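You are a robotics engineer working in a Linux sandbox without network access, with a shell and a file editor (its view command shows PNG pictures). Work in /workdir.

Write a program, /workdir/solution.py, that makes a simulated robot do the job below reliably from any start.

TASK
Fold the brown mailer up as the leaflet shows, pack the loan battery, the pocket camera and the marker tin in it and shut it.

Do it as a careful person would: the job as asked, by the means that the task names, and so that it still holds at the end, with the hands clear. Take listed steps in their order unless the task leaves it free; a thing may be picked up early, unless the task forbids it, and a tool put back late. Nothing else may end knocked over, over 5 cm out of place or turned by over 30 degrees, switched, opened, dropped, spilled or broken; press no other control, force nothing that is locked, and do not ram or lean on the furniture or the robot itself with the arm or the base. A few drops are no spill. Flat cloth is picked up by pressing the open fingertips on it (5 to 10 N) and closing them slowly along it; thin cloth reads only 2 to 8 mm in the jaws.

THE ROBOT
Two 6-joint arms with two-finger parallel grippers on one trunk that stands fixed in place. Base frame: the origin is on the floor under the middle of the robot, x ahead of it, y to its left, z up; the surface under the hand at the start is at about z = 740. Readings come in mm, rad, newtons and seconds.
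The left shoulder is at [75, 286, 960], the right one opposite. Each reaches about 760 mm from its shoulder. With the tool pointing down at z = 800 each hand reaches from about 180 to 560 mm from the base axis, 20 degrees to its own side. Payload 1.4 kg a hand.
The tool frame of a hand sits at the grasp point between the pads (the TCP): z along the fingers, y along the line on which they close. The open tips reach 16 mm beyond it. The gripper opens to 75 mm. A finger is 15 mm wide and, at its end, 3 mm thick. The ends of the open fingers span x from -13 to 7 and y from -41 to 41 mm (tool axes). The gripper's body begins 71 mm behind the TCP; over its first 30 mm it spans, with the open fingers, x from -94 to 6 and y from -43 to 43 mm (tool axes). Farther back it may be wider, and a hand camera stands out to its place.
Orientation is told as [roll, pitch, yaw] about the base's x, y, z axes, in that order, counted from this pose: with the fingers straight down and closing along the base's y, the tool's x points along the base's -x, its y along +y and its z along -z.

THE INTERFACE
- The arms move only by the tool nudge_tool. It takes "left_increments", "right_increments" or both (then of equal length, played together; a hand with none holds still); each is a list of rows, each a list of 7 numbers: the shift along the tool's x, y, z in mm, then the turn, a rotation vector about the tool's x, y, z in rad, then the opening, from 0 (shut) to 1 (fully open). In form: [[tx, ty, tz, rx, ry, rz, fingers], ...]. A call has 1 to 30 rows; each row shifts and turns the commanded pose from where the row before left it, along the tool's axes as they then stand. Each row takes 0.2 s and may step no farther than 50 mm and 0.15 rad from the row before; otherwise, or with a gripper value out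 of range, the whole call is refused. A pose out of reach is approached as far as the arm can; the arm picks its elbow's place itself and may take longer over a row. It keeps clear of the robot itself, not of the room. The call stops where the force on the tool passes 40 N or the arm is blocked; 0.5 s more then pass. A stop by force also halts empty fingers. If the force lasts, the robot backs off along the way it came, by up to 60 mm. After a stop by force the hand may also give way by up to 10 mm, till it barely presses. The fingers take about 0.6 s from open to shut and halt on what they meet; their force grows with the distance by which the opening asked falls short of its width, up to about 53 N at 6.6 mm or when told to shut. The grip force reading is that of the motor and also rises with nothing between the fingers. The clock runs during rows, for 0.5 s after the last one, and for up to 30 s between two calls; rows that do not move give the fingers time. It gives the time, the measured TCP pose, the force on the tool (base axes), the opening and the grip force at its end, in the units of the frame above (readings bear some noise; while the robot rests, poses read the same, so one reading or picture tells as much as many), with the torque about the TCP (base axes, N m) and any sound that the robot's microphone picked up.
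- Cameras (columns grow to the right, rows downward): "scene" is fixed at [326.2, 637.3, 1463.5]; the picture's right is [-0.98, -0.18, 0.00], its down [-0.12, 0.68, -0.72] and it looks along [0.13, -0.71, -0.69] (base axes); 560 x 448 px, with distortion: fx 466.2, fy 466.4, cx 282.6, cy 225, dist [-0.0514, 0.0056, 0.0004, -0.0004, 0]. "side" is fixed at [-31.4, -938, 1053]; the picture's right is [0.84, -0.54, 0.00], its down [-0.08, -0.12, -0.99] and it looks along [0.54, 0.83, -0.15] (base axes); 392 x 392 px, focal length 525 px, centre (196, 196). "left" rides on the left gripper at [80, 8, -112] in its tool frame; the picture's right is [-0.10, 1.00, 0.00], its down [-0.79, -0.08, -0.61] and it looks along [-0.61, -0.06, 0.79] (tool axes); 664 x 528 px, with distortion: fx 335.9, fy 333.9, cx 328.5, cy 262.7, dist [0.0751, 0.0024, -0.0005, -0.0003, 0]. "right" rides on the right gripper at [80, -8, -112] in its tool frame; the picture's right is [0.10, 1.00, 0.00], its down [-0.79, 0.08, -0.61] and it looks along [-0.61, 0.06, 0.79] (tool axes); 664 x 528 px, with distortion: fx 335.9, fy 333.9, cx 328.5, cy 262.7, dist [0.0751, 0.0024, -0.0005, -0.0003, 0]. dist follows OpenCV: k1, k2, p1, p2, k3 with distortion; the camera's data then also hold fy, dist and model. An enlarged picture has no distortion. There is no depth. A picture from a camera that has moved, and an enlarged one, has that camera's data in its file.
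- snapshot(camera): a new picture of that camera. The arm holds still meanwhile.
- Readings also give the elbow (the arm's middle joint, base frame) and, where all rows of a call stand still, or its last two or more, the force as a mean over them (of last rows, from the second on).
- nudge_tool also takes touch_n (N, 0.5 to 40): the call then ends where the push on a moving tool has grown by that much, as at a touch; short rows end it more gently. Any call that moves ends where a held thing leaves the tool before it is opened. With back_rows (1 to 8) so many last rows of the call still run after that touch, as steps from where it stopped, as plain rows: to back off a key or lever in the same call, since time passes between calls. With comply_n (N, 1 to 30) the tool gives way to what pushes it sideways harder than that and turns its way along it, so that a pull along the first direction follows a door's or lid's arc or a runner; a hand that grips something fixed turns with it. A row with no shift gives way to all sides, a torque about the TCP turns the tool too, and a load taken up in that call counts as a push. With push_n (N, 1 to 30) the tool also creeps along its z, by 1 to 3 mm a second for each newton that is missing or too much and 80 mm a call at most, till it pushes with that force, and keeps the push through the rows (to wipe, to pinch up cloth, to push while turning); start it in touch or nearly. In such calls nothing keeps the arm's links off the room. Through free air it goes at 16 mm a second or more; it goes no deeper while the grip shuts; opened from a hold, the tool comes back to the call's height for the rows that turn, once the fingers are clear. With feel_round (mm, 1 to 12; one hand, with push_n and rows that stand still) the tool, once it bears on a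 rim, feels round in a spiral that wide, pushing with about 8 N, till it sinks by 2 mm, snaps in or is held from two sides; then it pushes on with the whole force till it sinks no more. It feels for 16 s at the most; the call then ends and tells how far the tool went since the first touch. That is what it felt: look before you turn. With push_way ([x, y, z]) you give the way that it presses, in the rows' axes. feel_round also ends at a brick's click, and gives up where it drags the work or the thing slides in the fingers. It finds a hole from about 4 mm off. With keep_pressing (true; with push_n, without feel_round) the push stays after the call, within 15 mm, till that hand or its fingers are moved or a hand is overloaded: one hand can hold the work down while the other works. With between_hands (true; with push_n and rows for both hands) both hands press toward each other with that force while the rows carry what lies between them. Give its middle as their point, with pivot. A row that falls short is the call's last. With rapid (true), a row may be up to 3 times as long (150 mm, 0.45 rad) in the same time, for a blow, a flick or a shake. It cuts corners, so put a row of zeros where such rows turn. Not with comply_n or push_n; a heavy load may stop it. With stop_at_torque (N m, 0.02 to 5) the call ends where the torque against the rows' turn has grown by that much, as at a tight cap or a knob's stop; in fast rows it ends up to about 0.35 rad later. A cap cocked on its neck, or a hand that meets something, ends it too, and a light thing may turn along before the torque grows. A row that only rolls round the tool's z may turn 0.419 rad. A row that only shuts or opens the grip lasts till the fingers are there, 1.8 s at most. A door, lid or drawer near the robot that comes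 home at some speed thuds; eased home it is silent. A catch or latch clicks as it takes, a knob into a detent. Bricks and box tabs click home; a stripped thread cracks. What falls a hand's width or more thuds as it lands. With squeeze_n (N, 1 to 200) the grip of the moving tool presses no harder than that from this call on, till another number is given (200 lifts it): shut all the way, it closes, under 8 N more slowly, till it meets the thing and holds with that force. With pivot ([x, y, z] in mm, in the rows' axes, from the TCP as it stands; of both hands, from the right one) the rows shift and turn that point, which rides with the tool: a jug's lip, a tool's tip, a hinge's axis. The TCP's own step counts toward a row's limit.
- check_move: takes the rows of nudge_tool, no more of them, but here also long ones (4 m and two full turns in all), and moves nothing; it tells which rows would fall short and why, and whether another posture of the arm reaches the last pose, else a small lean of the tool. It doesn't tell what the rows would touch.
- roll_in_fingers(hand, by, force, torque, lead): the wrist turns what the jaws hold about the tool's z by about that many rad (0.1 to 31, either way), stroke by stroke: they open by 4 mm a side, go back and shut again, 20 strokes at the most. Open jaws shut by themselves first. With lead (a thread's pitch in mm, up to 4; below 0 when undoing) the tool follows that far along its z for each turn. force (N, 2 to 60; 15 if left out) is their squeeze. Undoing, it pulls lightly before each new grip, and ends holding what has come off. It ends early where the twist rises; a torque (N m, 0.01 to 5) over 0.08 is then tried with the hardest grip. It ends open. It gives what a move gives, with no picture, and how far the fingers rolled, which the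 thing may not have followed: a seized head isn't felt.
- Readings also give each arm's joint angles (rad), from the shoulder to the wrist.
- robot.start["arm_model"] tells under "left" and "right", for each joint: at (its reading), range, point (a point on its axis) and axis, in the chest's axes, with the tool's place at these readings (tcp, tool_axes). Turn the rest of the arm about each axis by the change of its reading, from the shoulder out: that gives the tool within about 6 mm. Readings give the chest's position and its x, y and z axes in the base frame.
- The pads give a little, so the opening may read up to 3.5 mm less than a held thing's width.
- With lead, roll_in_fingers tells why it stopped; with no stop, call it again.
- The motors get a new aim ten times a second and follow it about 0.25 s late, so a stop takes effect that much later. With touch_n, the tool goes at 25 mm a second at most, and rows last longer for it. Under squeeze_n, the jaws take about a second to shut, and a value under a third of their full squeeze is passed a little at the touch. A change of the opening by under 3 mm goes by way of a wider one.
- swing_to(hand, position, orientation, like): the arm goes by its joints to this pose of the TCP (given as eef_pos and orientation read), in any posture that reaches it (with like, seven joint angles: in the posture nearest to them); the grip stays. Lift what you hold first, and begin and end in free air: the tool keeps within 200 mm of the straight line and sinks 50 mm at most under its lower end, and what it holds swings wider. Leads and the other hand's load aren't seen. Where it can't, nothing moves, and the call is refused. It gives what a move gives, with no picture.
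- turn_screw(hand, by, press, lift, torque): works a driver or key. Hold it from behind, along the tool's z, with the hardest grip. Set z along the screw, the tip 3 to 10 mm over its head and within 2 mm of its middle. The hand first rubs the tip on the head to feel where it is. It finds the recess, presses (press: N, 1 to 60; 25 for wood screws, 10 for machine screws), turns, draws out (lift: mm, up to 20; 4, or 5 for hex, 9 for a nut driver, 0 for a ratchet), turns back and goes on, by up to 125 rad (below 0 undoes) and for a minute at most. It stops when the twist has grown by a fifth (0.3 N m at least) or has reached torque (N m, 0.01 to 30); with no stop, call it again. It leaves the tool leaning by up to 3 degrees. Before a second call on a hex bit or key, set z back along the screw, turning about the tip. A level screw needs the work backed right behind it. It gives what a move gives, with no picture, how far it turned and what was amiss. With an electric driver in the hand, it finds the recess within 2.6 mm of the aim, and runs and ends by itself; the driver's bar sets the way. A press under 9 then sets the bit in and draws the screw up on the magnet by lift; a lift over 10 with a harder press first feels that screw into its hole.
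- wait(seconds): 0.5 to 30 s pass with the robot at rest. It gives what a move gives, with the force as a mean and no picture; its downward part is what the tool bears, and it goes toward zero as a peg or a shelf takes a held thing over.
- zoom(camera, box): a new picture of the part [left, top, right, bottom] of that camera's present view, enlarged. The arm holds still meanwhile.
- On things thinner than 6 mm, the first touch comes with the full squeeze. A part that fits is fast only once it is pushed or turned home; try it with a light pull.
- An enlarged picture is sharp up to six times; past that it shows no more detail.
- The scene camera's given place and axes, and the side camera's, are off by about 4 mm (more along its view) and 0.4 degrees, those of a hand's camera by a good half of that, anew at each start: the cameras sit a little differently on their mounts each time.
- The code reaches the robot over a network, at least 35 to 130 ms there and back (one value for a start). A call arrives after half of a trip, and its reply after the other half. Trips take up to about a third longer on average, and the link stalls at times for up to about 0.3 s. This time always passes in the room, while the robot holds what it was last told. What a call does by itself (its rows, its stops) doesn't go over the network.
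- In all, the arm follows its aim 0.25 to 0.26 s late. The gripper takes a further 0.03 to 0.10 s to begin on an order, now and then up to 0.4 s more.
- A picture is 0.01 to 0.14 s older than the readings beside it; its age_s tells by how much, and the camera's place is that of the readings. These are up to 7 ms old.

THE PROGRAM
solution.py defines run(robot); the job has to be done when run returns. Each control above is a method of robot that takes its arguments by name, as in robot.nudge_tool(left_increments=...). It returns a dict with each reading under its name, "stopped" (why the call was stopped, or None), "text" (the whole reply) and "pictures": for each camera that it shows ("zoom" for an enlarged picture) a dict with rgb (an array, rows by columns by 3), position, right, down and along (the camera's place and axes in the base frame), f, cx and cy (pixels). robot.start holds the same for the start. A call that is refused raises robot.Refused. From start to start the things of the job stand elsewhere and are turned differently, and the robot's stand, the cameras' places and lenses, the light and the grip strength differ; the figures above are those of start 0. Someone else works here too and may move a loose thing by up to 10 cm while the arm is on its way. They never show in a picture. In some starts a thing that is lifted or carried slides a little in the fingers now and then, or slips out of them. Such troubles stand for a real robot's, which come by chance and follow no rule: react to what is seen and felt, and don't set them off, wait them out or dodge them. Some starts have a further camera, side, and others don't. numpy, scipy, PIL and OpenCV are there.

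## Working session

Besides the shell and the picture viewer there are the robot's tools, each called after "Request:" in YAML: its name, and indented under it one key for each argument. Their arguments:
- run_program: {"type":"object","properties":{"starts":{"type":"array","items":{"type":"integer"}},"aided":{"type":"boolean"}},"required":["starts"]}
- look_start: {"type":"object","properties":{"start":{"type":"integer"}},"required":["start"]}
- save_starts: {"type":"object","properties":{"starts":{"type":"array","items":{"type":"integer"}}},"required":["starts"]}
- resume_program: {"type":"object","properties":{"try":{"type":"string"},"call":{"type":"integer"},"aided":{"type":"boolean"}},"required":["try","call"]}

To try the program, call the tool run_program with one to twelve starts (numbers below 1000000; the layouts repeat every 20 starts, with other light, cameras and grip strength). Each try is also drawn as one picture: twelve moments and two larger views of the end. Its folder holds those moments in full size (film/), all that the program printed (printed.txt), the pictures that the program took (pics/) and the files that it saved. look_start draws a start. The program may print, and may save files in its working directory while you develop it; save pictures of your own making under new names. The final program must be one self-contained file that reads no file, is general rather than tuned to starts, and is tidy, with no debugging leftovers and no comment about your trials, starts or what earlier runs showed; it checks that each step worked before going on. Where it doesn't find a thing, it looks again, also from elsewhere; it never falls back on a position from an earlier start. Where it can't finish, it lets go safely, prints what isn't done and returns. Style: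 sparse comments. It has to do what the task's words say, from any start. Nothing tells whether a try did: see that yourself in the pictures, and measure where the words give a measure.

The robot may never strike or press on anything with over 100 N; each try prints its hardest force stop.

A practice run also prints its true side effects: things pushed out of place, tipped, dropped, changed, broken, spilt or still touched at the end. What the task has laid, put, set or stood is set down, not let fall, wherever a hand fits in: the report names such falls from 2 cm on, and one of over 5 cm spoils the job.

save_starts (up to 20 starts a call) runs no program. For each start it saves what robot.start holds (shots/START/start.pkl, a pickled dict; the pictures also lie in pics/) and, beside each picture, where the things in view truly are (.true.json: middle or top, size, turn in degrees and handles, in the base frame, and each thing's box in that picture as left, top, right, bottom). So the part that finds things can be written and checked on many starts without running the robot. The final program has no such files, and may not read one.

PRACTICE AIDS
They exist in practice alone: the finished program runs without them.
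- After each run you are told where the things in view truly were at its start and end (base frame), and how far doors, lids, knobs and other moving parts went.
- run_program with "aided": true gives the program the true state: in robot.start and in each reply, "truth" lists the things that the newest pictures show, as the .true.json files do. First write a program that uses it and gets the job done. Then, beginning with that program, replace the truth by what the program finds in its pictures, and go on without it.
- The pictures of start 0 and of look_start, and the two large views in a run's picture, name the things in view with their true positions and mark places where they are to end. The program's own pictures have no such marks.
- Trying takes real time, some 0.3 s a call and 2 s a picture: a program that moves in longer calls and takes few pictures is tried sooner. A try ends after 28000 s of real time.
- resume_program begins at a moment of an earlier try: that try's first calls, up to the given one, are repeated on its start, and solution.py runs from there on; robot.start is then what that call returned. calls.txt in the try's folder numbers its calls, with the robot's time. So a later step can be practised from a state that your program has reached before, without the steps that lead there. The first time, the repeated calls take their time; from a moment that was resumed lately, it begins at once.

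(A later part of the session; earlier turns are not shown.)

```bash
cd /workdir/dev; cat f_track.py g_bench.py h_items.py
```

```text
# ---------------------------------------------------------------- following the mailer as it is folded

NAMES = list(PANELS)
CORNERS = np.array([np.vstack([p[3], np.repeat(p[3][-1:], 13 - len(p[3]), 0)]) for p in PANELS.values()])


def lineage(name):
    return [] if name is None else lineage(PANELS[name][0]) + [name]


def panel_edges():
    """Points along all outlines: place, outward normal, panel, and whether the card is cut there."""
    parts = [edge_samples(panel[3], 6) for panel in PANELS.values()]
    points, normals = (np.vstack(x) for x in zip(*parts))
    cut = ~np.any([inside(panel[3], points + 0.7 * normals) for panel in PANELS.values()], 0)
    return points + [0, 0, CARD / 2], normals, np.repeat(np.arange(len(parts)), [len(p[0]) for p in parts]), cut


EDGE_POINTS, EDGE_NORMALS, EDGE_PANEL, EDGE_CUT = panel_edges()
CARRIES = np.array([[a in lineage(b) for b in NAMES] for a in NAMES])


def first_hits(frames, eye, points):
    """How far along the line from the eye to each point (at 1) the nearest panel lies."""
    start = np.einsum('pk,pkj->pj', eye - frames[:, :3, 3], frames[:, :3, :3]) - [0, 0, CARD / 2]
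    rays = (points - eye) @ frames[:, :3, :3]
    t = -start[:, 2:] / (rays[..., 2] + 1e-9)
    x, y = start[:, :1] + t * rays[..., 0], start[:, 1:2] + t * rays[..., 1]
    low, high = CORNERS.min(1), CORNERS.max(1)
    p, n = np.nonzero((t > 0) & (x > low[:, :1]) & (x < high[:, :1]) & (y > low[:, 1:]) & (y < high[:, 1:]))
    a, b, x, y = CORNERS[p, :-1], CORNERS[p, 1:], x[p, n, None], y[p, n, None]
    b = np.concatenate([b[:, :-1], a[:, :1]], 1)
    rise = b[..., 1] - a[..., 1]
    hit = (((a[..., 1] > y) != (b[..., 1] > y))
           & (x < a[..., 0] + (y - a[..., 1]) * (b[..., 0] - a[..., 0]) / np.where(rise == 0, 1e-9, rise))).sum(1) % 2 == 1
    nearest = np.full(len(points), np.inf)
    np.minimum.at(nearest, n[hit], t[p, n][hit])
    return nearest


def edge_layers(view):
    """Per pixel: red tint, strength of lines, card, mat."""
    if not hasattr(view, 'layers'):
        smooth = cv2.GaussianBlur(view.rgb, (0, 0), 1.0)
        light = np.log(cv2.GaussianBlur(view.rgb[..., 1], (0, 0), 0.7) + 12)
        lines = cv2.GaussianBlur(np.hypot(*np.gradient(light)), (0, 0), 1.2)
        view.layers = np.dstack([np.clip(tints(view.rgb)[0], -0.55, 0.25), lines, is_card(smooth), is_mat(smooth)]).astype(np.float32)
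    return view.layers


def match_edges(view, frames, reach, chosen=slice(None)):
    """For the model's edges in view: point, panel, normal, how far out along it the edge shows, if found, if it could be."""
    eye, F = view.place[:3, 3], frames[EDGE_PANEL[chosen]]
    P = np.einsum('nij,nj->ni', F[:, :3, :3], EDGE_POINTS[chosen]) + F[:, :3, 3]
    out = np.einsum('nij,nj->ni', F[:, :3, :3], EDGE_NORMALS[chosen])
    along, distance = np.cross(F[:, :3, 2], out), np.linalg.norm(P - eye, axis=1)
    m = np.cross(P - eye, along) / distance[:, None]
    size = np.linalg.norm(m, axis=1)
    m *= (np.where((m * out).sum(1) < 0, -1, 1) / (size + 1e-9))[:, None]
    own, beyond = (first_hits(frames, eye, np.vstack([P - 0.3 * m, P + 3 * m])).reshape(2, -1) - 1) * distance
    outline = np.isinf(beyond)
    use = (own > -3) & (size > 0.3) & (outline | (EDGE_CUT[chosen] & (beyond > 4))) & ((P - eye) @ view.place[:3, 2] > 0.55 * distance)
    P, m, along, outline, F = (x[use] for x in (P, m, along, outline, F))
    if not len(P):
        return P, EDGE_PANEL[:0], m, np.zeros(0), np.zeros(0, bool), np.zeros(0, bool)
    step = max(0.4, reach / 20)
    side, half = int(round(max(2.4 / step, 2))), int(round(max(0.8 / step, 1)))
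    offsets = step * np.arange(-int(reach / step) - side, int(reach / step) + side + 1)
    uv = view.project(P + (outline * CARD / 2 * abs((m * F[:, :3, 2]).sum(1)))[:, None] * m)
    across, tangent = view.project(P + m) - view.project(P), view.project(P + along) - view.project(P)
    line = np.float32(uv[:, None] + across[:, None] * offsets[:, None])
    red, lines, card, mat = sum(cv2.remap(edge_layers(view), line + np.float32(k * tangent[:, None]), None, cv2.INTER_LINEAR)
                                for k in (-2, 0, 2)).transpose(2, 0, 1) / 3
    drop = (np.roll(red, half, 1) - np.roll(red, -half, 1))[:, side:-side] / 0.15
    ridge = (lines[:, side:-side] - (lines[:, :-2 * side] + lines[:, 2 * side:]) / 2) / 0.012
    score = np.where(outline[:, None], drop, ridge)
    valid = (card[:, :-2 * side] > 0.6) & (np.where(outline[:, None], mat, card)[:, 2 * side:] > 0.6) & (score > 1)
    valid[:, 1:-1] &= (score[:, 1:-1] >= score[:, :-2]) & (score[:, 1:-1] >= score[:, 2:])
    at, height = peaks(score, valid * np.exp(-0.7 * (offsets[side:-side] / reach) ** 2) * np.minimum(1, 4 / np.maximum(score, 1)))
    clear = (card + mat)[:, [0, -1]].min(1) > 0.6
    return P, EDGE_PANEL[chosen][use], m, offsets[side] + step * at, height > 0, clear & (outline | (card[:, -1] > 0.6))


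def stacked(place, angles):
    return place @ np.array(list(panel_frames(angles).values()))


def support(views, place, angles, chosen=slice(None), reach=2.4):
    """The numbers of model edge points that the pictures confirm and that they refute."""
    matches = [match_edges(view, stacked(place, angles), reach, chosen) for view in views]
    return sum(m[4].sum() for m in matches), sum((m[5] & ~m[4]).sum() for m in matches)


def refine(views, place, angles, spreads, reaches, slip=15.0):
    """Fits the place and the creases named in spreads to the edges; returns them with the standard errors."""
    free = [NAMES.index(name) for name in spreads]
    x0 = np.r_[place[:2, 3], np.degrees(yaw_of(place)), [angles.get(name, 0) for name in spreads]]
    x, prior = x0.copy(), np.diag(np.r_[slip, slip, slip / 2, list(spreads.values())] ** -2.0)
    for reach in reaches:
        frames = stacked(place, angles)
        P, panel, m, miss, found, _ = (np.concatenate(a) for a in zip(*[match_edges(view, frames, reach) for view in views]))
        P, panel, m, miss = P[found], panel[found], m[found], miss[found]
        turns = [(place[:3, 3], UP, True)] + [(apply(frames[i], PANELS[NAMES[i]][1]), frames[i, :3, :3] @ PANELS[NAMES[i]][2],
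                                               CARRIES[i, panel]) for i in free]
        J = np.column_stack([m[:, :2]] + [(np.cross(axis, P - at) * m).sum(1) * moved * np.pi / 180 for at, axis, moved in turns])
        step = np.zeros(len(x))
        for scale in np.array([0.8, 0.4, 0.25, 0.2]) * reach:
            weight = 0.25 / (1 + ((miss - J @ step) / max(scale, 0.6)) ** 2) / max(scale, 0.6) ** 2
            normal = J.T @ (J * weight[:, None]) + prior
            step = np.linalg.solve(normal, J.T @ (weight * miss) + prior @ (x0 - x))
        x += step
        place, angles = planar(x[0], x[1], np.radians(x[2])), {**angles, **dict(zip(spreads, x[3:]))}
    return place, angles, dict(zip(('x', 'y', 'yaw', *spreads), np.sqrt(np.diag(np.linalg.inv(normal)))))


def track(views, place, angles, ranges):
    """The mailer's place and crease angles. Creases named in ranges are searched there; the rest stay near their values."""
    place, angles, _ = refine(views, place, angles, {}, (30, 20, 12, 8, 5))
    loose = {name: 3.0 for name in NAMES[1:] if abs(angles.get(name, 0)) > 1}
    for name, (low, high) in ranges.items():
        chosen, tries = CARRIES[NAMES.index(name), EDGE_PANEL], np.arange(low, high + 1, 5.0)
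        scores = [np.dot(support(views, place, {**angles, name: a}, chosen, 4), (1, -0.7)) - abs(a - angles.get(name, 0)) / 30 for a in tries]
        angles = {**angles, name: tries[np.argmax(scores)]}
        loose[name] = 8.0
    return refine(views, place, angles, loose, (8, 5, 3, 2.4))


# ---------------------------------------------------------------- working at the mailer
# Side s is +1 for the right hand, which works at +u, and -1 for the left. Moves are written for the right hand
# and mirrored for the left. An attitude is (heading, lean, twist) in degrees; heading 0 points along v, 90 along -u.

HAND = {1: 'right', -1: 'left'}


def way(angle):
    return vec(np.cos(np.radians(angle)), np.sin(np.radians(angle)))


def shut_fingers():
    """Points on the outside of the shut fingers, in the tool frame."""
    z = np.r_[15.6, 14, np.arange(12, -58, -2.0)]
    back = np.interp(-z, [-15.6, -12, 10, 40, 58], [-6, -10, -32, -62, -90])
    half = np.interp(-z, [-15.6, -12, 10, 40, 58], [2.4, 3.8, 7.7, 20, 30])
    return np.vstack([np.column_stack([6 + t * (back - 6), s * half, z]) for t in np.linspace(0, 1, 6) for s in (1, -1)])


FINGERS = shut_fingers()
MARK = {1: '+', -1: '-'}


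class Bench:
    def __init__(self, rig, place):
        self.rig, self.place = rig, place
        self.angles = {}

    def tip(self, s, point, attitude, contact=TIP):
        heading, lean, twist, outward = (*attitude, 0)[:4]
        R = self.place[:3, :3] @ rot([0, s * np.radians(outward), 0]) @ leaning(90 + s * heading, lean, s * twist)
        return pose(R, apply(self.place, np.multiply(point, [s, 1, 1])) - R @ np.multiply(contact, [1, s, 1]))

    def behind(self, s, panel, angles, spot, attitude, force=0.0, fixed='base', face=-1):
        """The pose and push with which the shut fingers bear on a panel's outer face, their tip behind a spot of it."""
        frames = panel_frames(angles)
        F = self.place @ inv(frames[fixed]) @ frames[panel]
        T = self.tip(s, (0, 0, 0), attitude)
        T = shifted(T, apply(F, [s * spot[0], spot[1], CARD / 2]) - apply(T, TIP))
        points = apply(inv(F) @ T, FINGERS)
        depth = (-face * (points[inside(PANELS[panel][3], points), 2] - CARD / 2)).max() + CARD / 2
        return shifted(T, face * depth * F[:3, 2]), -face * force * F[:3, 2]

    def push(self, s, *force):
        return self.place[:3, :3] @ np.multiply(force, [s, 1, 1])

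    def reached(self, s, contact=TIP):
        return apply(inv(self.place) @ self.rig[HAND[s]].pose, np.multiply(contact, [1, s, 1])) * [s, 1, 1]

    def go(self, s, *stops, **pace):
        return self.rig.move(HAND[s], *stops, **pace)

    def bring(self, s, T, grip=None, above=30, clear=110):
        """Takes a hand over the top to a pose; it travels at the given height above the table at least."""
        rig, hand = self.rig, HAND[s]
        grip = rig[hand].grip if grip is None else grip
        now, over = rig[hand].target, shifted(T, above * UP)
        up, down = (shifted(X, max(0, TABLE + clear - X[2, 3]) * UP) for X in (now, over))
        path = rig.line(hand, FREE, up)
        if rig[hand].lost:
            rig.play({hand: path})
            rig.settle(hand)
            path = []
        rig.play({hand: path + rig.sweep(hand, down, grip, up) + [(X, grip, FREE) for X in between(down, over, 25)]})
        rig.settle(hand)
        if above:
            rig.move(hand, T, step=12)

    def hold(self, s, spot, attitude=(50, 36, 0), force=14, clear=110):
        """Presses the card down with the shut fingers."""
        self.bring(s, self.tip(s, (*spot, CARD + 1.0), attitude, (4, 0, 15.6)), 0.0, 15, clear)
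        self.go(s, -force * UP)

    def rest(self, s):
        self.bring(s, self.tip(s, (235, -60, 170), (55, 15, 0)), 1.0, 0, 150)


def between(A, B, step):
    n = int(np.ceil(gap(A, B)[0] / step))
    return [blend(A, B, (i + 1) / n) for i in range(n)]


def heading_to(hand, p):
    return np.degrees(np.arctan2(p[1] - 300 * SIDE[hand], p[0] - 60))


def distance_to(hand, p):
    return np.hypot(p[0] - 60, p[1] - 300 * SIDE[hand])


# ---------------------------------------------------------------- sliding the blank

BLANK_MIDDLE = vec(0, 50, 0)
DRAG_SPOTS = [vec(s * u, v, CARD) for s in (1, -1) for u, v in ((178, 0), (122, 0), (60, -77), (115, -72), (115, 75), (105, 165), (50, 222))]


def on_the_way(start, goal, t):
    """The blank's pose part of the way to a goal, turning about its middle."""
    a, b = apply(start, BLANK_MIDDLE), apply(goal, BLANK_MIDDLE)
    yaw = yaw_of(start) + t * wrap(yaw_of(goal) - yaw_of(start))
    return planar(*(a + t * (b - a))[:2], yaw) @ pose(p=-BLANK_MIDDLE)


def drag_pose(hand, p):
    R = leaning(heading_to(hand, p), np.clip((distance_to(hand, p) - 215) / 6, 0, 38))
    return pose(R, p - R @ [4, 0, 15.6])


def drag_room(left, right, edge):
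    """How much room two pressing fingertips have to spare, in mm."""
    return min(left[1] - right[1] - 130, np.linalg.norm(left - right) - 220, left[0] - edge - 25, right[0] - edge - 25,
               *(min(575 - distance_to(h, p), distance_to(h, p) - 235, p[0] - 235) for h, p in zip(HANDS, (left, right))))


def plan_drag(start, goal, edge):
    """The two spots that carry the blank farthest toward the goal, and the share of the way."""
    shares, best = np.linspace(0, 1, 21), (0, 0, None)
    tracks = [[apply(on_the_way(start, goal, t), spot) for t in shares] for spot in DRAG_SPOTS]
    for a, left in zip(DRAG_SPOTS, tracks):
        for b, right in zip(DRAG_SPOTS, tracks):
            room = np.minimum.accumulate([drag_room(p, q, edge) for p, q in zip(left, right)])
            if room[0] > 0:
                last = (room > 0).sum() - 1
                best = max(best, (shares[last], min(room[last], 40) + np.linalg.norm(a - b) / 5, (a, b)), key=lambda x: x[:2])
    return best[2], best[0]


def drag(bench, goal, edge, press=6.0, friction=0.5):
    rig, start = bench.rig, bench.place
    spots, share = plan_drag(start, goal, edge)
    if not share:
        raise Unfinished('the blank cannot be reached with both hands')
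    tracks = {hand: [apply(on_the_way(start, goal, t), spot) for t in np.linspace(0, share, 41)] for hand, spot in zip(HANDS, spots)}
    length = max(np.linalg.norm(np.diff(track, axis=0), axis=1).sum() for track in tracks.values())
    first = {hand: drag_pose(hand, tracks[hand][0]) for hand in HANDS}
    rig.play({hand: rig.sweep(hand, shifted(first[hand], 70 * UP), 0.0) for hand in HANDS})
    rig.play({hand: rig.line(hand, shifted(first[hand], 15 * UP), first[hand], -press * UP, step=14) for hand in HANDS})
    shares = np.linspace(0, share, int(length / 9) + 3)
    paths = {}
    for hand, spot in zip(HANDS, spots):
        track = np.array([apply(on_the_way(start, goal, t), spot) for t in shares])
        steps = np.diff(track, axis=0)
        pulls = steps / np.maximum(np.linalg.norm(steps, axis=1), 2)[:, None] * friction * press
        paths[hand] = [(drag_pose(hand, p), 0.0, pull - press * UP) for p, pull in zip(track[1:], pulls)]
        paths[hand].append(paths[hand][-1])
    rig.play(paths)
    ends = [apply(rig[hand].pose, [4, 0, 15.6]) for hand in HANDS]
    print('drag', spots, share, [e - tracks[h][-1] for h, e in zip(HANDS, ends)])
    rig.play({hand: rig.line(hand, (drag_pose(hand, p), FREE), shifted(drag_pose(hand, p), 70 * UP)) for hand, p in zip(HANDS, ends)})
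    bench.place = on_the_way(start, goal, share)


# ---------------------------------------------------------------- the three things
# A thing's frame: origin on the table under its middle, x along its length; it is gripped across its width.

THINGS = {'battery': (70, 40, 26), 'camera': (54, 36, 28), 'tin': (46, 46, 24)}
PACKING_LEAN = 33


def grasp_pose(place, turn, lean, height=9.0):
    R = leaning(np.degrees(yaw_of(place)) + turn, lean)
    return pose(R, place[:3, 3] + (height + 6 * np.sin(np.radians(lean)) + 6) * UP - R @ [0, 0, 9])


def grasp_turns(name, any_way):
    return range(0, 360, 15) if name == 'tin' else range(0, 360, 90 if name == 'camera' and any_way else 180)


def reach_margin(rig, hand, T):
    wrist = apply(T, [-44, 0, -166])
    return min(*(rig[hand].solve(shifted(T, z * UP))[1] for z in (0, 70)), (wrist[0] - 190) / 200,
               (apply(T, rig[hand].mount[:3, 3])[0] - 195) / 200)


def take(bench, s, name, T, across):
    rig, hand = bench.rig, HAND[s]
    bench.bring(s, T, min(1.0, (across + 30) / 75), 45, 130)
    rig.play({hand: [(T, 0.0, FREE)] * 6}, squeeze_n=25)
    bench.go(s, shifted(T, 60 * UP), step=15)
    return abs(rig.width(hand) - across) < 6


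def put(bench, s, T, spare=10, clear=110):
    rig, hand = bench.rig, HAND[s]
    bench.bring(s, T, None, 25, clear)
    bench.go(s, -1.5 * UP)
    bench.go(s, (rig.width(hand) + 2 * spare) / 75, FREE)
    bench.go(s, shifted(T, 70 * UP))
```

```bash
cd /workdir/dev; cat i_fold.py j_shut.py; for f in x5.py x7.py x8.py t6.py; do echo "## $f"; cat $f; done
```

```text
# ---------------------------------------------------------------- folding

def catch_flap(bench, s):
    """Pushes on a side flap's edge and carries it up by friction, till the crease of the wall top gives."""
    def at(angle, radius):
        out, up = way(angle)
        return bench.tip(s, (95.7 + radius * out, 22, radius * up), (0, 0, 0))

    def press(angle, along, lift=0.0):
        out, up = way(angle)
        return bench.push(s, -along * out - lift * up, 0, lift * out - along * up)
    bench.bring(s, at(0, 114), 0.0, 12)
    bench.go(s, -2 * UP, (at(0, 108.5), press(0, 4.2, -2)), step=12)
    bench.go(s, *[(at(a, r + 1), press(a, 2, 0.3)) for a, r in ((5, 106), (10, 105), (15, 104), (22, 102), (30, 98), (40, 92))], step=3)
    bench.go(s, (at(25, 112), FREE), at(25, 135), step=10)


LID_ATTITUDE = (78, 76, -90)


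def prop_up(bench, s):
    """One hand tilts the blank by its raised flap, so that the other can slip its fingers under the lid."""
    rig, hand = bench.rig, HAND[s]
    pinch = bench.tip(s, (174, 0, 27), (90, 45, -90))

    def tilted(angle, lift):
        return shifted(about(apply(pinch, TIP), bench.place[:3, 0] * np.radians(angle)) @ pinch, lift * UP)
    bench.bring(s, pinch @ pose(p=[0, 0, -35]), 0.8, 10)
    bench.go(s, pinch, step=12)
    rig.play({hand: [(pinch, 0.0, FREE)] * 5}, squeeze_n=50)
    show(bench, 'pinched %.1f' % rig.width(hand))
    bench.bring(-s, bench.tip(-s, (150, 150, 32), LID_ATTITUDE), 0.0, 25, 60)
    bench.go(s, tilted(22, 50), step=6, turn=0.04)
    show(bench, 'lifted')
    bench.go(-s, bench.tip(-s, (55, 155, 32), LID_ATTITUDE), step=12)
    bench.go(s, tilted(10, 12), step=6, turn=0.04)
    bench.go(s, 0.7, tilted(10, 12) @ pose(p=[0, 0, -45]), step=12)
    show(bench, 'propped')


def by_lid(bench, s, crease, angles, force=0.5):
    bench.go(s, *[bench.behind(s, 'lid', {crease: a}, (55, 155), LID_ATTITUDE, force, 'front' if crease == 'front' else 'base')
                  for a in angles], step=14)


def swing(bench, s, panel, spot, keys, force=0.0, step=8):
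    """Follows a panel round its crease with the shut fingers. Keys are (angle, heading, lean, twist)."""
    keys = np.array(keys, float)
    stops = []
    for a, b in zip(keys, keys[1:]):
        for angle, *attitude in np.linspace(a, b, int(np.ceil(abs(b - a).max() / 8)) + 1)[1:]:
            stops.append(bench.behind(s, panel + (MARK[s] if panel + '+' in PANELS else ''),
                                      {**bench.angles, panel + (MARK[s] if panel + '+' in PANELS else ''): angle}, spot, attitude, force))
    return bench.go(s, *stops, step=step)


EAR_KEYS = {'front': ((-18, 70, 42, -30), (60, 70, 52, -80), (110, 75, 57, -90), (148, 80, 60, -90)),
            'back': ((-18, 95, 48, -90), (45, 75, 50, -90), (100, 58, 57, -90), (148, 50, 58, -90))}


def fold_ear(bench, s, wall):
    panel, keys = wall + ' ear', EAR_KEYS[wall]
    spot = (127, 66 if wall == 'back' else -66)
    first = bench.behind(s, panel + MARK[s], {**bench.angles, panel + MARK[s]: keys[0][0]}, spot, keys[0][1:])[0]
    bench.bring(s, shifted(first, bench.push(s, 45, 0, 8)), 0.0, 20, 70)
    bench.go(s, first, step=12)
    swing(bench, s, panel, spot, keys, 0.4)
    show(bench, panel + ' over')
    bench.rig.robot.wait(seconds=8)
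    swing(bench, s, panel, spot, (keys[3], keys[2], (80, *keys[2][1:])))
    bench.angles[panel + MARK[s]] = 85
    bench.go(s, shifted(bench.rig[HAND[s]].target, bench.push(s, 55, 0, 25)))
    show(bench, panel + ' done')


def carry_front(bench, s, u, start, attitude=(45, 38, 45)):
    """Takes the front wall up by its edge, then over by its face."""
    T = bench.tip(s, (u, 0, 0), attitude)
    points = apply(inv(bench.place) @ T, FINGERS)
    rise = min(17.0, 51.7 * way(start)[1] - 6)
    ahead = points[abs(points[:, 2] - rise) < 2, 1].max()

    def at(angle, radius, press=0.0, lift=0.0):
        out, up = way(angle)
        return (bench.tip(s, (u, -51 - radius * out - ahead, radius * up - rise), attitude),
                bench.push(s, 0, press * out + lift * up, lift * out - press * up))
    bench.bring(s, at(start - 2, 68)[0], 0.0, 20)
    bench.go(s, at(start, 51.7, 1.2, 0.2), *[at(a, 51.7, 0.8, 1.2) for a in np.arange(start + 8, 71, 8)], step=6)
    show(bench, 'front edge')
    swing(bench, s, 'front', (u, -103 + rise), ((70, *attitude), (160, *attitude)), 1.6)
    show(bench, 'front over')
    bench.rig.robot.wait(seconds=8)
    swing(bench, s, 'front', (u, -92), ((160, *attitude), (70, *attitude)), 0, 14)


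def on_side(outer, rolled, radius, off=0.0):
    """A point at some distance along the inner wall and off its outer face, and that face's normal."""
    F = panel_frames({'outer+': outer, 'top+': min(rolled, 90), 'inner+': max(rolled - 90, 0)})['inner+']
    return apply(F, [152.6 + radius, -8, CARD / 2 - off]), -F[:3, 2]


def astride(outward):
    return 0, 35, 0, outward


def raise_side(bench, s):
    """Pinches the inner wall and pulls the outer wall up by it."""
    rig, hand = bench.rig, HAND[s]

    def at(outer, rolled):
        return bench.tip(s, on_side(outer, rolled, 32)[0], astride(90 - outer - rolled))
    bench.bring(s, at(0, 45) @ pose(p=[0, 0, -35]), 0.7, 10)
    bench.go(s, at(0, 45), step=12)
    rig.play({hand: [(at(0, 45), 0.0, FREE)] * 5}, squeeze_n=40)
    show(bench, 'pinched %.1f' % rig.width(hand))
    bench.go(s, *[at(a, 45 - a * 0.4) for a in range(10, 91, 10)], step=8)
    show(bench, 'raised')
    bench.go(s, at(70, 15), at(55, 20), step=10)
    bench.go(s, 0.5, at(55, 20) @ pose(p=[0, 0, -45]))


def roll_side(bench, s, keys):
    """The leading finger rolls the inner wall over, the other comes down outside, and the jaws shut on both."""
    rig, hand = bench.rig, HAND[s]
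    bench.go(s, *[rolling(bench, s, *k) for k in keys], step=7)
    show(bench, 'over')
    bench.go(s, rolling(bench, s, 90, 62, 8, 16), step=7)
    bench.go(s, *[rolling(bench, s, 90, *k, 1.8) for k in ((75, 8, 16), (90, 8, 15), (105, 7, 14), (120, 6, 12))], step=6)
    show(bench, 'astride', hand)
    bench.go(s, *[rolling(bench, s, 90, *k, 1.8) for k in ((133, 5, 9), (146, 3, 6), (158, 2, 4))], step=6)
    show(bench, 'down', hand)
    shut = bench.tip(s, (93.5, -5, 19), astride(0))
    rig.play({hand: rig.line(hand, (shut, 0.12, FREE), step=3) + [(shut, 0.0, FREE)] * 8}, squeeze_n=50)
    show(bench, 'shut %.1f %s' % (rig.width(hand), bench.reached(s)), hand)
    for pull in (0, 6, 10):
        if rig.width(hand) > 8:
            rig.play({hand: [(shut, 0.0, pull * UP)] * 8})
            show(bench, 'shut %.1f %s' % (rig.width(hand), bench.reached(s)), hand)
    rig.play({hand: [(shut, 0.0, -f * UP) for f in (0, 0, 0, 4, 8, 11, 14, 16, 18, 18)]}, squeeze_n=8)
    show(bench, 'down %.1f %s' % (rig.width(hand), bench.reached(s)), hand)
    bench.go(s, (bench.tip(s, (93.5, -5, bench.reached(s)[2]), astride(0)), FREE))


def rolling(bench, s, outer, rolled, outward, spare=None, force=1.2):
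    point, normal = on_side(outer, rolled, 36, 1.5 if spare else 3.5)
    width = 0 if spare is None else max(0, (96.5 + spare - point[0]) / way(outward)[0])
    return (bench.tip(s, point, astride(outward), (0, width / 2 + 1.2, 15.6)), width / 75,
            bench.push(s, *(-force * normal - [0.4, 0, 0])))


# ---------------------------------------------------------------- packing and shutting

def clamp(bench, s):
    """Holds the box by a finished side wall."""
    T = bench.tip(s, (93.3, -8, 32), (0, 40, 0))
    bench.bring(s, T, 0.35, 40)
    bench.rig.play({HAND[s]: [(T, 0.0, FREE)] * 5 + [(T, 0.0, -f * UP) for f in (4, 8)]}, squeeze_n=25)


def unclamp(bench, s):
    T = bench.rig[HAND[s]].target
    bench.go(s, FREE, 0.3, shifted(T, bench.push(s, 0, -12, 55)))


def fold_tuck(bench, s):
    """Pinches the tuck flap by its corner and turns it forward."""
    rig, hand = bench.rig, HAND[s]

    def at(angle):
        F = bench.place @ panel_frames({**bench.angles, 'lid': -0.12 * angle, 'tuck': angle})['tuck']
        R = F[:3, :3] @ tool_axes([-s * 0.94, -0.34, 0], [0, -1, 0])
        return pose(R, apply(F, [s * 62, 220, CARD / 2]) - R @ TIP)
    bench.bring(s, at(0) @ pose(p=[0, 0, -45]), 0.7, 0)
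    bench.go(s, at(0), step=15)
    rig.play({hand: [(at(0), 0.0, FREE)] * 6}, squeeze_n=40)
    show(bench, 'tuck pinched %.1f' % rig.width(hand))
    bench.go(s, *[at(a) for a in range(10, 96, 10)])
    show(bench, 'tuck over')
    rig.robot.wait(seconds=8)
    bench.go(s, *[at(a) for a in range(90, 49, -10)])
    bench.go(s, 0.2, at(50) @ pose(p=[0, 0, -60]))
    bench.angles['tuck'] = 55
    show(bench, 'tuck done')


def bend_wing(bench, s, angles, lean=66):
    """Pinches a wing and turns it through the angles."""
    rig, hand = bench.rig, HAND[s]
    lid = panel_frames(bench.angles)['lid']

    def at(angle, radius=13):
        out, up = way(angle)
        return bench.tip(s, apply(lid, [87.4 + radius * out, 150, CARD / 2 + radius * up]), (90 - angle, lean, 0), (-2, 0, 15.6))
    bench.bring(s, at(angles[0], 58), 0.7, 10)
    bench.go(s, at(angles[0]), step=15)
    rig.play({hand: [(at(angles[0]), 0.0, FREE)] * 6}, squeeze_n=40)
    show(bench, 'wing pinched %.1f' % rig.width(hand))
    bench.go(s, *[at(a) for a in angles[1:]])
    show(bench, 'wing bent')
    bench.go(s, at(0.6 * angles[-1]), 0.25, at(0.6 * angles[-1], 62))
    show(bench, 'wing free')


def fold_wing(bench, s, lean=66):
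    """The leading finger takes the wing round, the other passes behind the lid, and the jaws press the fold."""
    rig, hand = bench.rig, HAND[s]
    lid = panel_frames(bench.angles)['lid']

    def at(angle, radius, off, force=0.0, open_to=None):
        out, up = way(angle)
        point = apply(lid, [87.4 + radius * out + off * up, 143, radius * up - off * out])
        width = 0 if open_to is None else radius * up - off * out + open_to
        return (bench.tip(s, point, (90, lean, 0), (-2, width / 2 + 1.2, 15.6)), width / 75,
                bench.push(s, *(force * lid[:3, :3] @ [-up, 0, out])))
    bench.bring(s, shifted(at(0, 65, 6)[0], bench.push(s, 0, -15, 0)), 0.0, 0, 90)
    bench.go(s, at(0, 60, 8), at(5, 33, 6), step=15)
    bench.go(s, *[at(a, 30, 2, 0.9) for a in (25, 40, 55)], step=7)
    show(bench, 'wing half')
    bench.go(s, *[at(a, 29, 2, 1.3, 14) for a in (70, 85, 100, 115, 130)], step=6)
    show(bench, 'wing over')
    shut = bench.tip(s, apply(lid, [62, 143, 4]), (90, lean, 0), (-2, 0, 15.6))
    rig.play({hand: rig.line(hand, at(140, 30, 2, 1.0, 9), (shut, 0.1, FREE), step=4) + [(shut, 0.0, FREE)] * 5}, squeeze_n=12)
    show(bench, 'wing shut %.1f' % rig.width(hand))
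    bench.go(s, at(130, 30, 2, 0, 10), at(105, 36, 3, 0, 10), at(80, 40, 6, 0, 10), step=8)
    bench.go(s, shifted(rig[hand].target, bench.push(s, 45, 0, 15)))
    bench.angles['wing' + MARK[s]] = 90
    show(bench, 'wing done')


def shut_lid(bench, s):
    """One hand steers the tuck flap in behind the front wall while the other lowers the lid."""
    rig = bench.rig

    def on_tuck(lid, tuck, force, drag=0.0):
        angles = {**bench.angles, 'back': 90, 'lid': lid, 'tuck': tuck}
        T, push = bench.behind(s, 'tuck', angles, (12, 229), (45, np.interp(lid + tuck, (60, 170), (20, 56)), 45), force)
        return T, push + drag * (bench.place @ panel_frames(angles)['tuck'])[:3, 1]

    def on_lid(lid, force, drag=0.0, v=186):
        angles = {**bench.angles, 'back': 91, 'lid': lid}
        T, push = bench.behind(-s, 'lid', angles, (10, v), (np.interp(lid, (10, 50), (103, 88)), np.interp(lid, (20, 80), (58, 45)), -90), force)
        return T, push + drag * (bench.place @ panel_frames(angles)['lid'])[:3, 1]
    bench.bring(s, on_tuck(-4, 35, 0)[0], 0.0, 20, 225)
    bench.go(s, *[on_tuck(*k) for k in ((-4, 50, 0.6), (0, 65, 1.6), (6, 76, 2), (14, 82, 2.2), (22, 86, 2.3), (18, 98, 2.6), (13, 110, 2.9), (10, 121, 3.1, 0.4), (8, 130, 3.2, 0.7))], step=5)
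    show(bench, 'tuck over')
    bench.angles.update(lid=8, tuck=130)
    bench.bring(-s, shifted(on_lid(8, 0)[0], bench.push(-s, 0, 22, 3)), 0.0, 25, 180)
    bench.go(-s, on_lid(8, 0), on_lid(8, 1), step=8)
    show(bench, 'both on')
    for keys in (((11, 125), (14, 120), (18, 116), (22, 114), (26, 113), (30, 112)), ((34, 112), (38, 112), (42, 112), (46, 112), (50, 112), (55, 111)), ((60, 110), (64, 110), (68, 109), (71, 108), (74, 106))):
        rows = [(on_tuck(a, t, np.interp(t, (110, 130), (1.8, 3))), on_lid(a, 1.4, 0.3)) for a, t in keys]
        bench.angles.update(lid=keys[-1][0], tuck=keys[-1][1])
        rig.play({HAND[s]: rig.line(HAND[s], *[r[0] for r in rows], step=20), HAND[-s]: rig.line(HAND[-s], *[r[1] for r in rows], step=20)})
        show(bench, 'lid %d' % keys[-1][0])
    bench.go(s, FREE, shifted(rig[HAND[s]].target, bench.push(s, 20, -30, 25)))
    show(bench, 'tuck free')
    bench.go(-s, *[on_lid(a, f) for a, f in ((80, 2), (86, 3), (90, 6))], step=3)
    show(bench, 'pressed')
    bench.go(-s, FREE, shifted(rig[HAND[-s]].target, 20 * UP))
    show(bench, 'free')
    bench.go(-s, on_lid(88, 2), on_lid(91, 8), step=8)
    rig.robot.wait(seconds=15)
    show(bench, 'pressed')
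    bench.go(-s, FREE, shifted(rig[HAND[-s]].target, 40 * UP))
    show(bench, 'free')
## x5.py
def run(robot):
    b=resume(robot,'007:cal'); rig=b.rig; spy=rig.robot; b.edge=250
    try:
        b.off=b.place@inv(planar(395,-2,np.radians(-111)))
        items={'tin':b.off@planar(474,-214,0),'camera':b.off@planar(550,-244,np.radians(114))}
        for name,turn,dest in (('tin',15,planar(285,-205,np.radians(60))),('camera',-90,planar(655,-262,np.radians(95)))):
            P=items[name]; ok=take(b,1,name,grasp_pose(P,turn,15),THINGS[name][0 if turn%180 else 1]); print(name,ok,rig.width('right'))
            put(b,1,grasp_pose(dest,turn,15)) if name=='tin' else put(b,1,grasp_pose(planar(285,-290,np.radians(170)),turn,15))
        rig.play({h:rig.sweep(h,parked(h),1.0) for h in HANDS}); show(b,'parked',half=300)
        for k in range(2):
            drag(b,planar(385,0,-np.pi/2),b.edge)
            for s in (1,-1): b.rest(s)
            flatsee(b)
        show(b,'dragged',half=300); save(b,'A')
    finally: spy.save()
## x7.py
def run(robot):
    b=resume(robot,'028:propped'); rig=b.rig; spy=rig.robot
    def lid(angles,f): b.go(1,*[b.behind(1,'lid',{'back':a},(55,np.interp(a,(60,110),(158,136))),LID_ATTITUDE,f) for a in angles],step=12)
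    try:
        b.hold(-1,(-10,-80)); show(b,'held front'); tsee(b); b.angles={'top-':22}
        by_lid(b,1,'front',range(18,83,4)); show(b,'front 82'); spy.wait(seconds=4)
        by_lid(b,1,'front',range(75,14,-5),0); show(b,'front down')
        b.go(-1,FREE,shifted(rig['left'].target,45*UP)); show(b,'front free'); tsee(b); b.angles={'top-':22,'front':33}
        b.hold(-1,(-10,30),(80,25,-45),clear=50); show(b,'held base'); tsee(b); b.angles={'top-':22,'front':33}; save(b,'held')
        lid(range(35,76,5),.5); spy.wait(seconds=2); lid(range(65,24,-10),0)
        b.go(-1,FREE,shifted(rig['left'].target,35*UP)); b.hold(-1,(135,0),(55,42,-45),clear=45); show(b,'held flap'); tsee(b); b.angles={'top-':22,'front':33}
        lid(range(35,161,5),.9); show(b,'back over'); spy.wait(seconds=10)
        lid(range(145,70,-10),0); b.angles['back']=88
        b.go(1,shifted(rig['right'].target,b.push(1,120,0,0))); b.rest(1); show(b,'back rel'); tsee(b); need(b,back=(75,100)); save(b,'back')
        carry_front(b,1,-55,b.angles['front']); b.angles['front']=90; b.rest(1); show(b,'front rel'); tsee(b); need(b,front=(75,105)); save(b,'walls')
        fold_ear(b,1,'front'); fold_ear(b,1,'back'); save(b,'ears')
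    finally: spy.save()
## x8.py
def run(robot):
    b=resume(robot,'051:flaps'); rig=b.rig; spy=rig.robot
    try:
        b.angles.update(back=86,lid=0)
        fold_wing(b,-1); b.rest(-1); tsee(b); fold_wing(b,1); b.rest(1); show(b,'flaps'); tsee(b); save(b,'flaps'); need(b,wingM=(88,105),wingP=(88,105))
        shut_lid(b,-1); b.rest(1); b.rest(-1); spy.wait(seconds=20); show(b,'end',half=400)
    finally: spy.save()
## t6.py
exec(open('/workdir/dev/off.py').read())
import time
rig,m=load('028','propped'); g=rig.gains['scene']
def tstate(truth,tr):
    for t in truth or []: tr[t['name']]=t
    t=tr['brown mailer']
    return planar(*t['centre'][:2],np.radians(t['yaw'])),{k:tr['brown mailer '+v]['now'] for k,v in TN.items() if v and 'brown mailer '+v in tr},t['tilt']
l=logs('007')[0]; v=View(l['pic'],None,g); B=planar(395,-2,np.radians(-111)); T,_=fit_blank(v,B); C=B@inv(T); print(difference(inv(v.given)@C)*[1,1,1,57,57,57])
def overlay(v,place,angles,reach=2.4):
    im=np.clip(v.rgb,0,255).astype('u1').copy(); P,p,m,miss,found,clear=match_edges(v,stacked(place,angles),reach)
    for uv,f,c in zip(v.project(P),found,clear): cv2.circle(im,tuple(np.int32(uv*8)),10,(0,255,0) if f else (255,0,0) if c else (0,0,255),-1,shift=3)
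    return im
if __name__=='__main__':
  rng=np.random.default_rng(0); ims=[]
  for run,idx in (('031',[5,7,10,12,14]),('032',[1,3,5,12]),('042',[8]),('047',[6]),('053',[8,11,13,16,18])):
    tr={}
    for i,l in enumerate(logs(run)):
        for t in l['truth'] or []: tr[t['name']]=t
        if i not in idx or l['cam']!='scene' or 'brown mailer' not in tr: continue
        place,ang,tilt=tstate(None,tr); v=View(l['pic'],None,g); v.place=C@inv(View(logs('007')[0]['pic']).given)@v.given
        p0=place@planar(*rng.normal(0,6,2),rng.normal(0,.04),0); a0={k:a+rng.normal(0,3)*(abs(a)>1) for k,a in ang.items()}
        R={k:(max(-10,a-50),a+40) for k,a in ang.items() if abs(a)>10 and k in('front','back','lid','tuck','wing+','wing-','front ear+','back ear+','front ear-','back ear-')}
        for k in R: a0[k]+=rng.normal(0,5)
        t0=time.time(); p,a,sd=track([v],p0,a0,R); d=difference(inv(place)@p)
        print(run,i,l['tag'],'%.1fs'%(time.time()-t0),'d %.1f %.1f %.1f'%(d[0],d[1],np.degrees(d[5])),' '.join('%s %.0f%+.0f(%.1f)'%(k,ang[k],a[k]-ang[k],sd[k]) for k in sd if k in ang),support([v],p,a))
        ims.append(overlay(v,p,a)[60:400,100:480])
  mont(ims,4,400,'/workdir/pics/m.png')
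```

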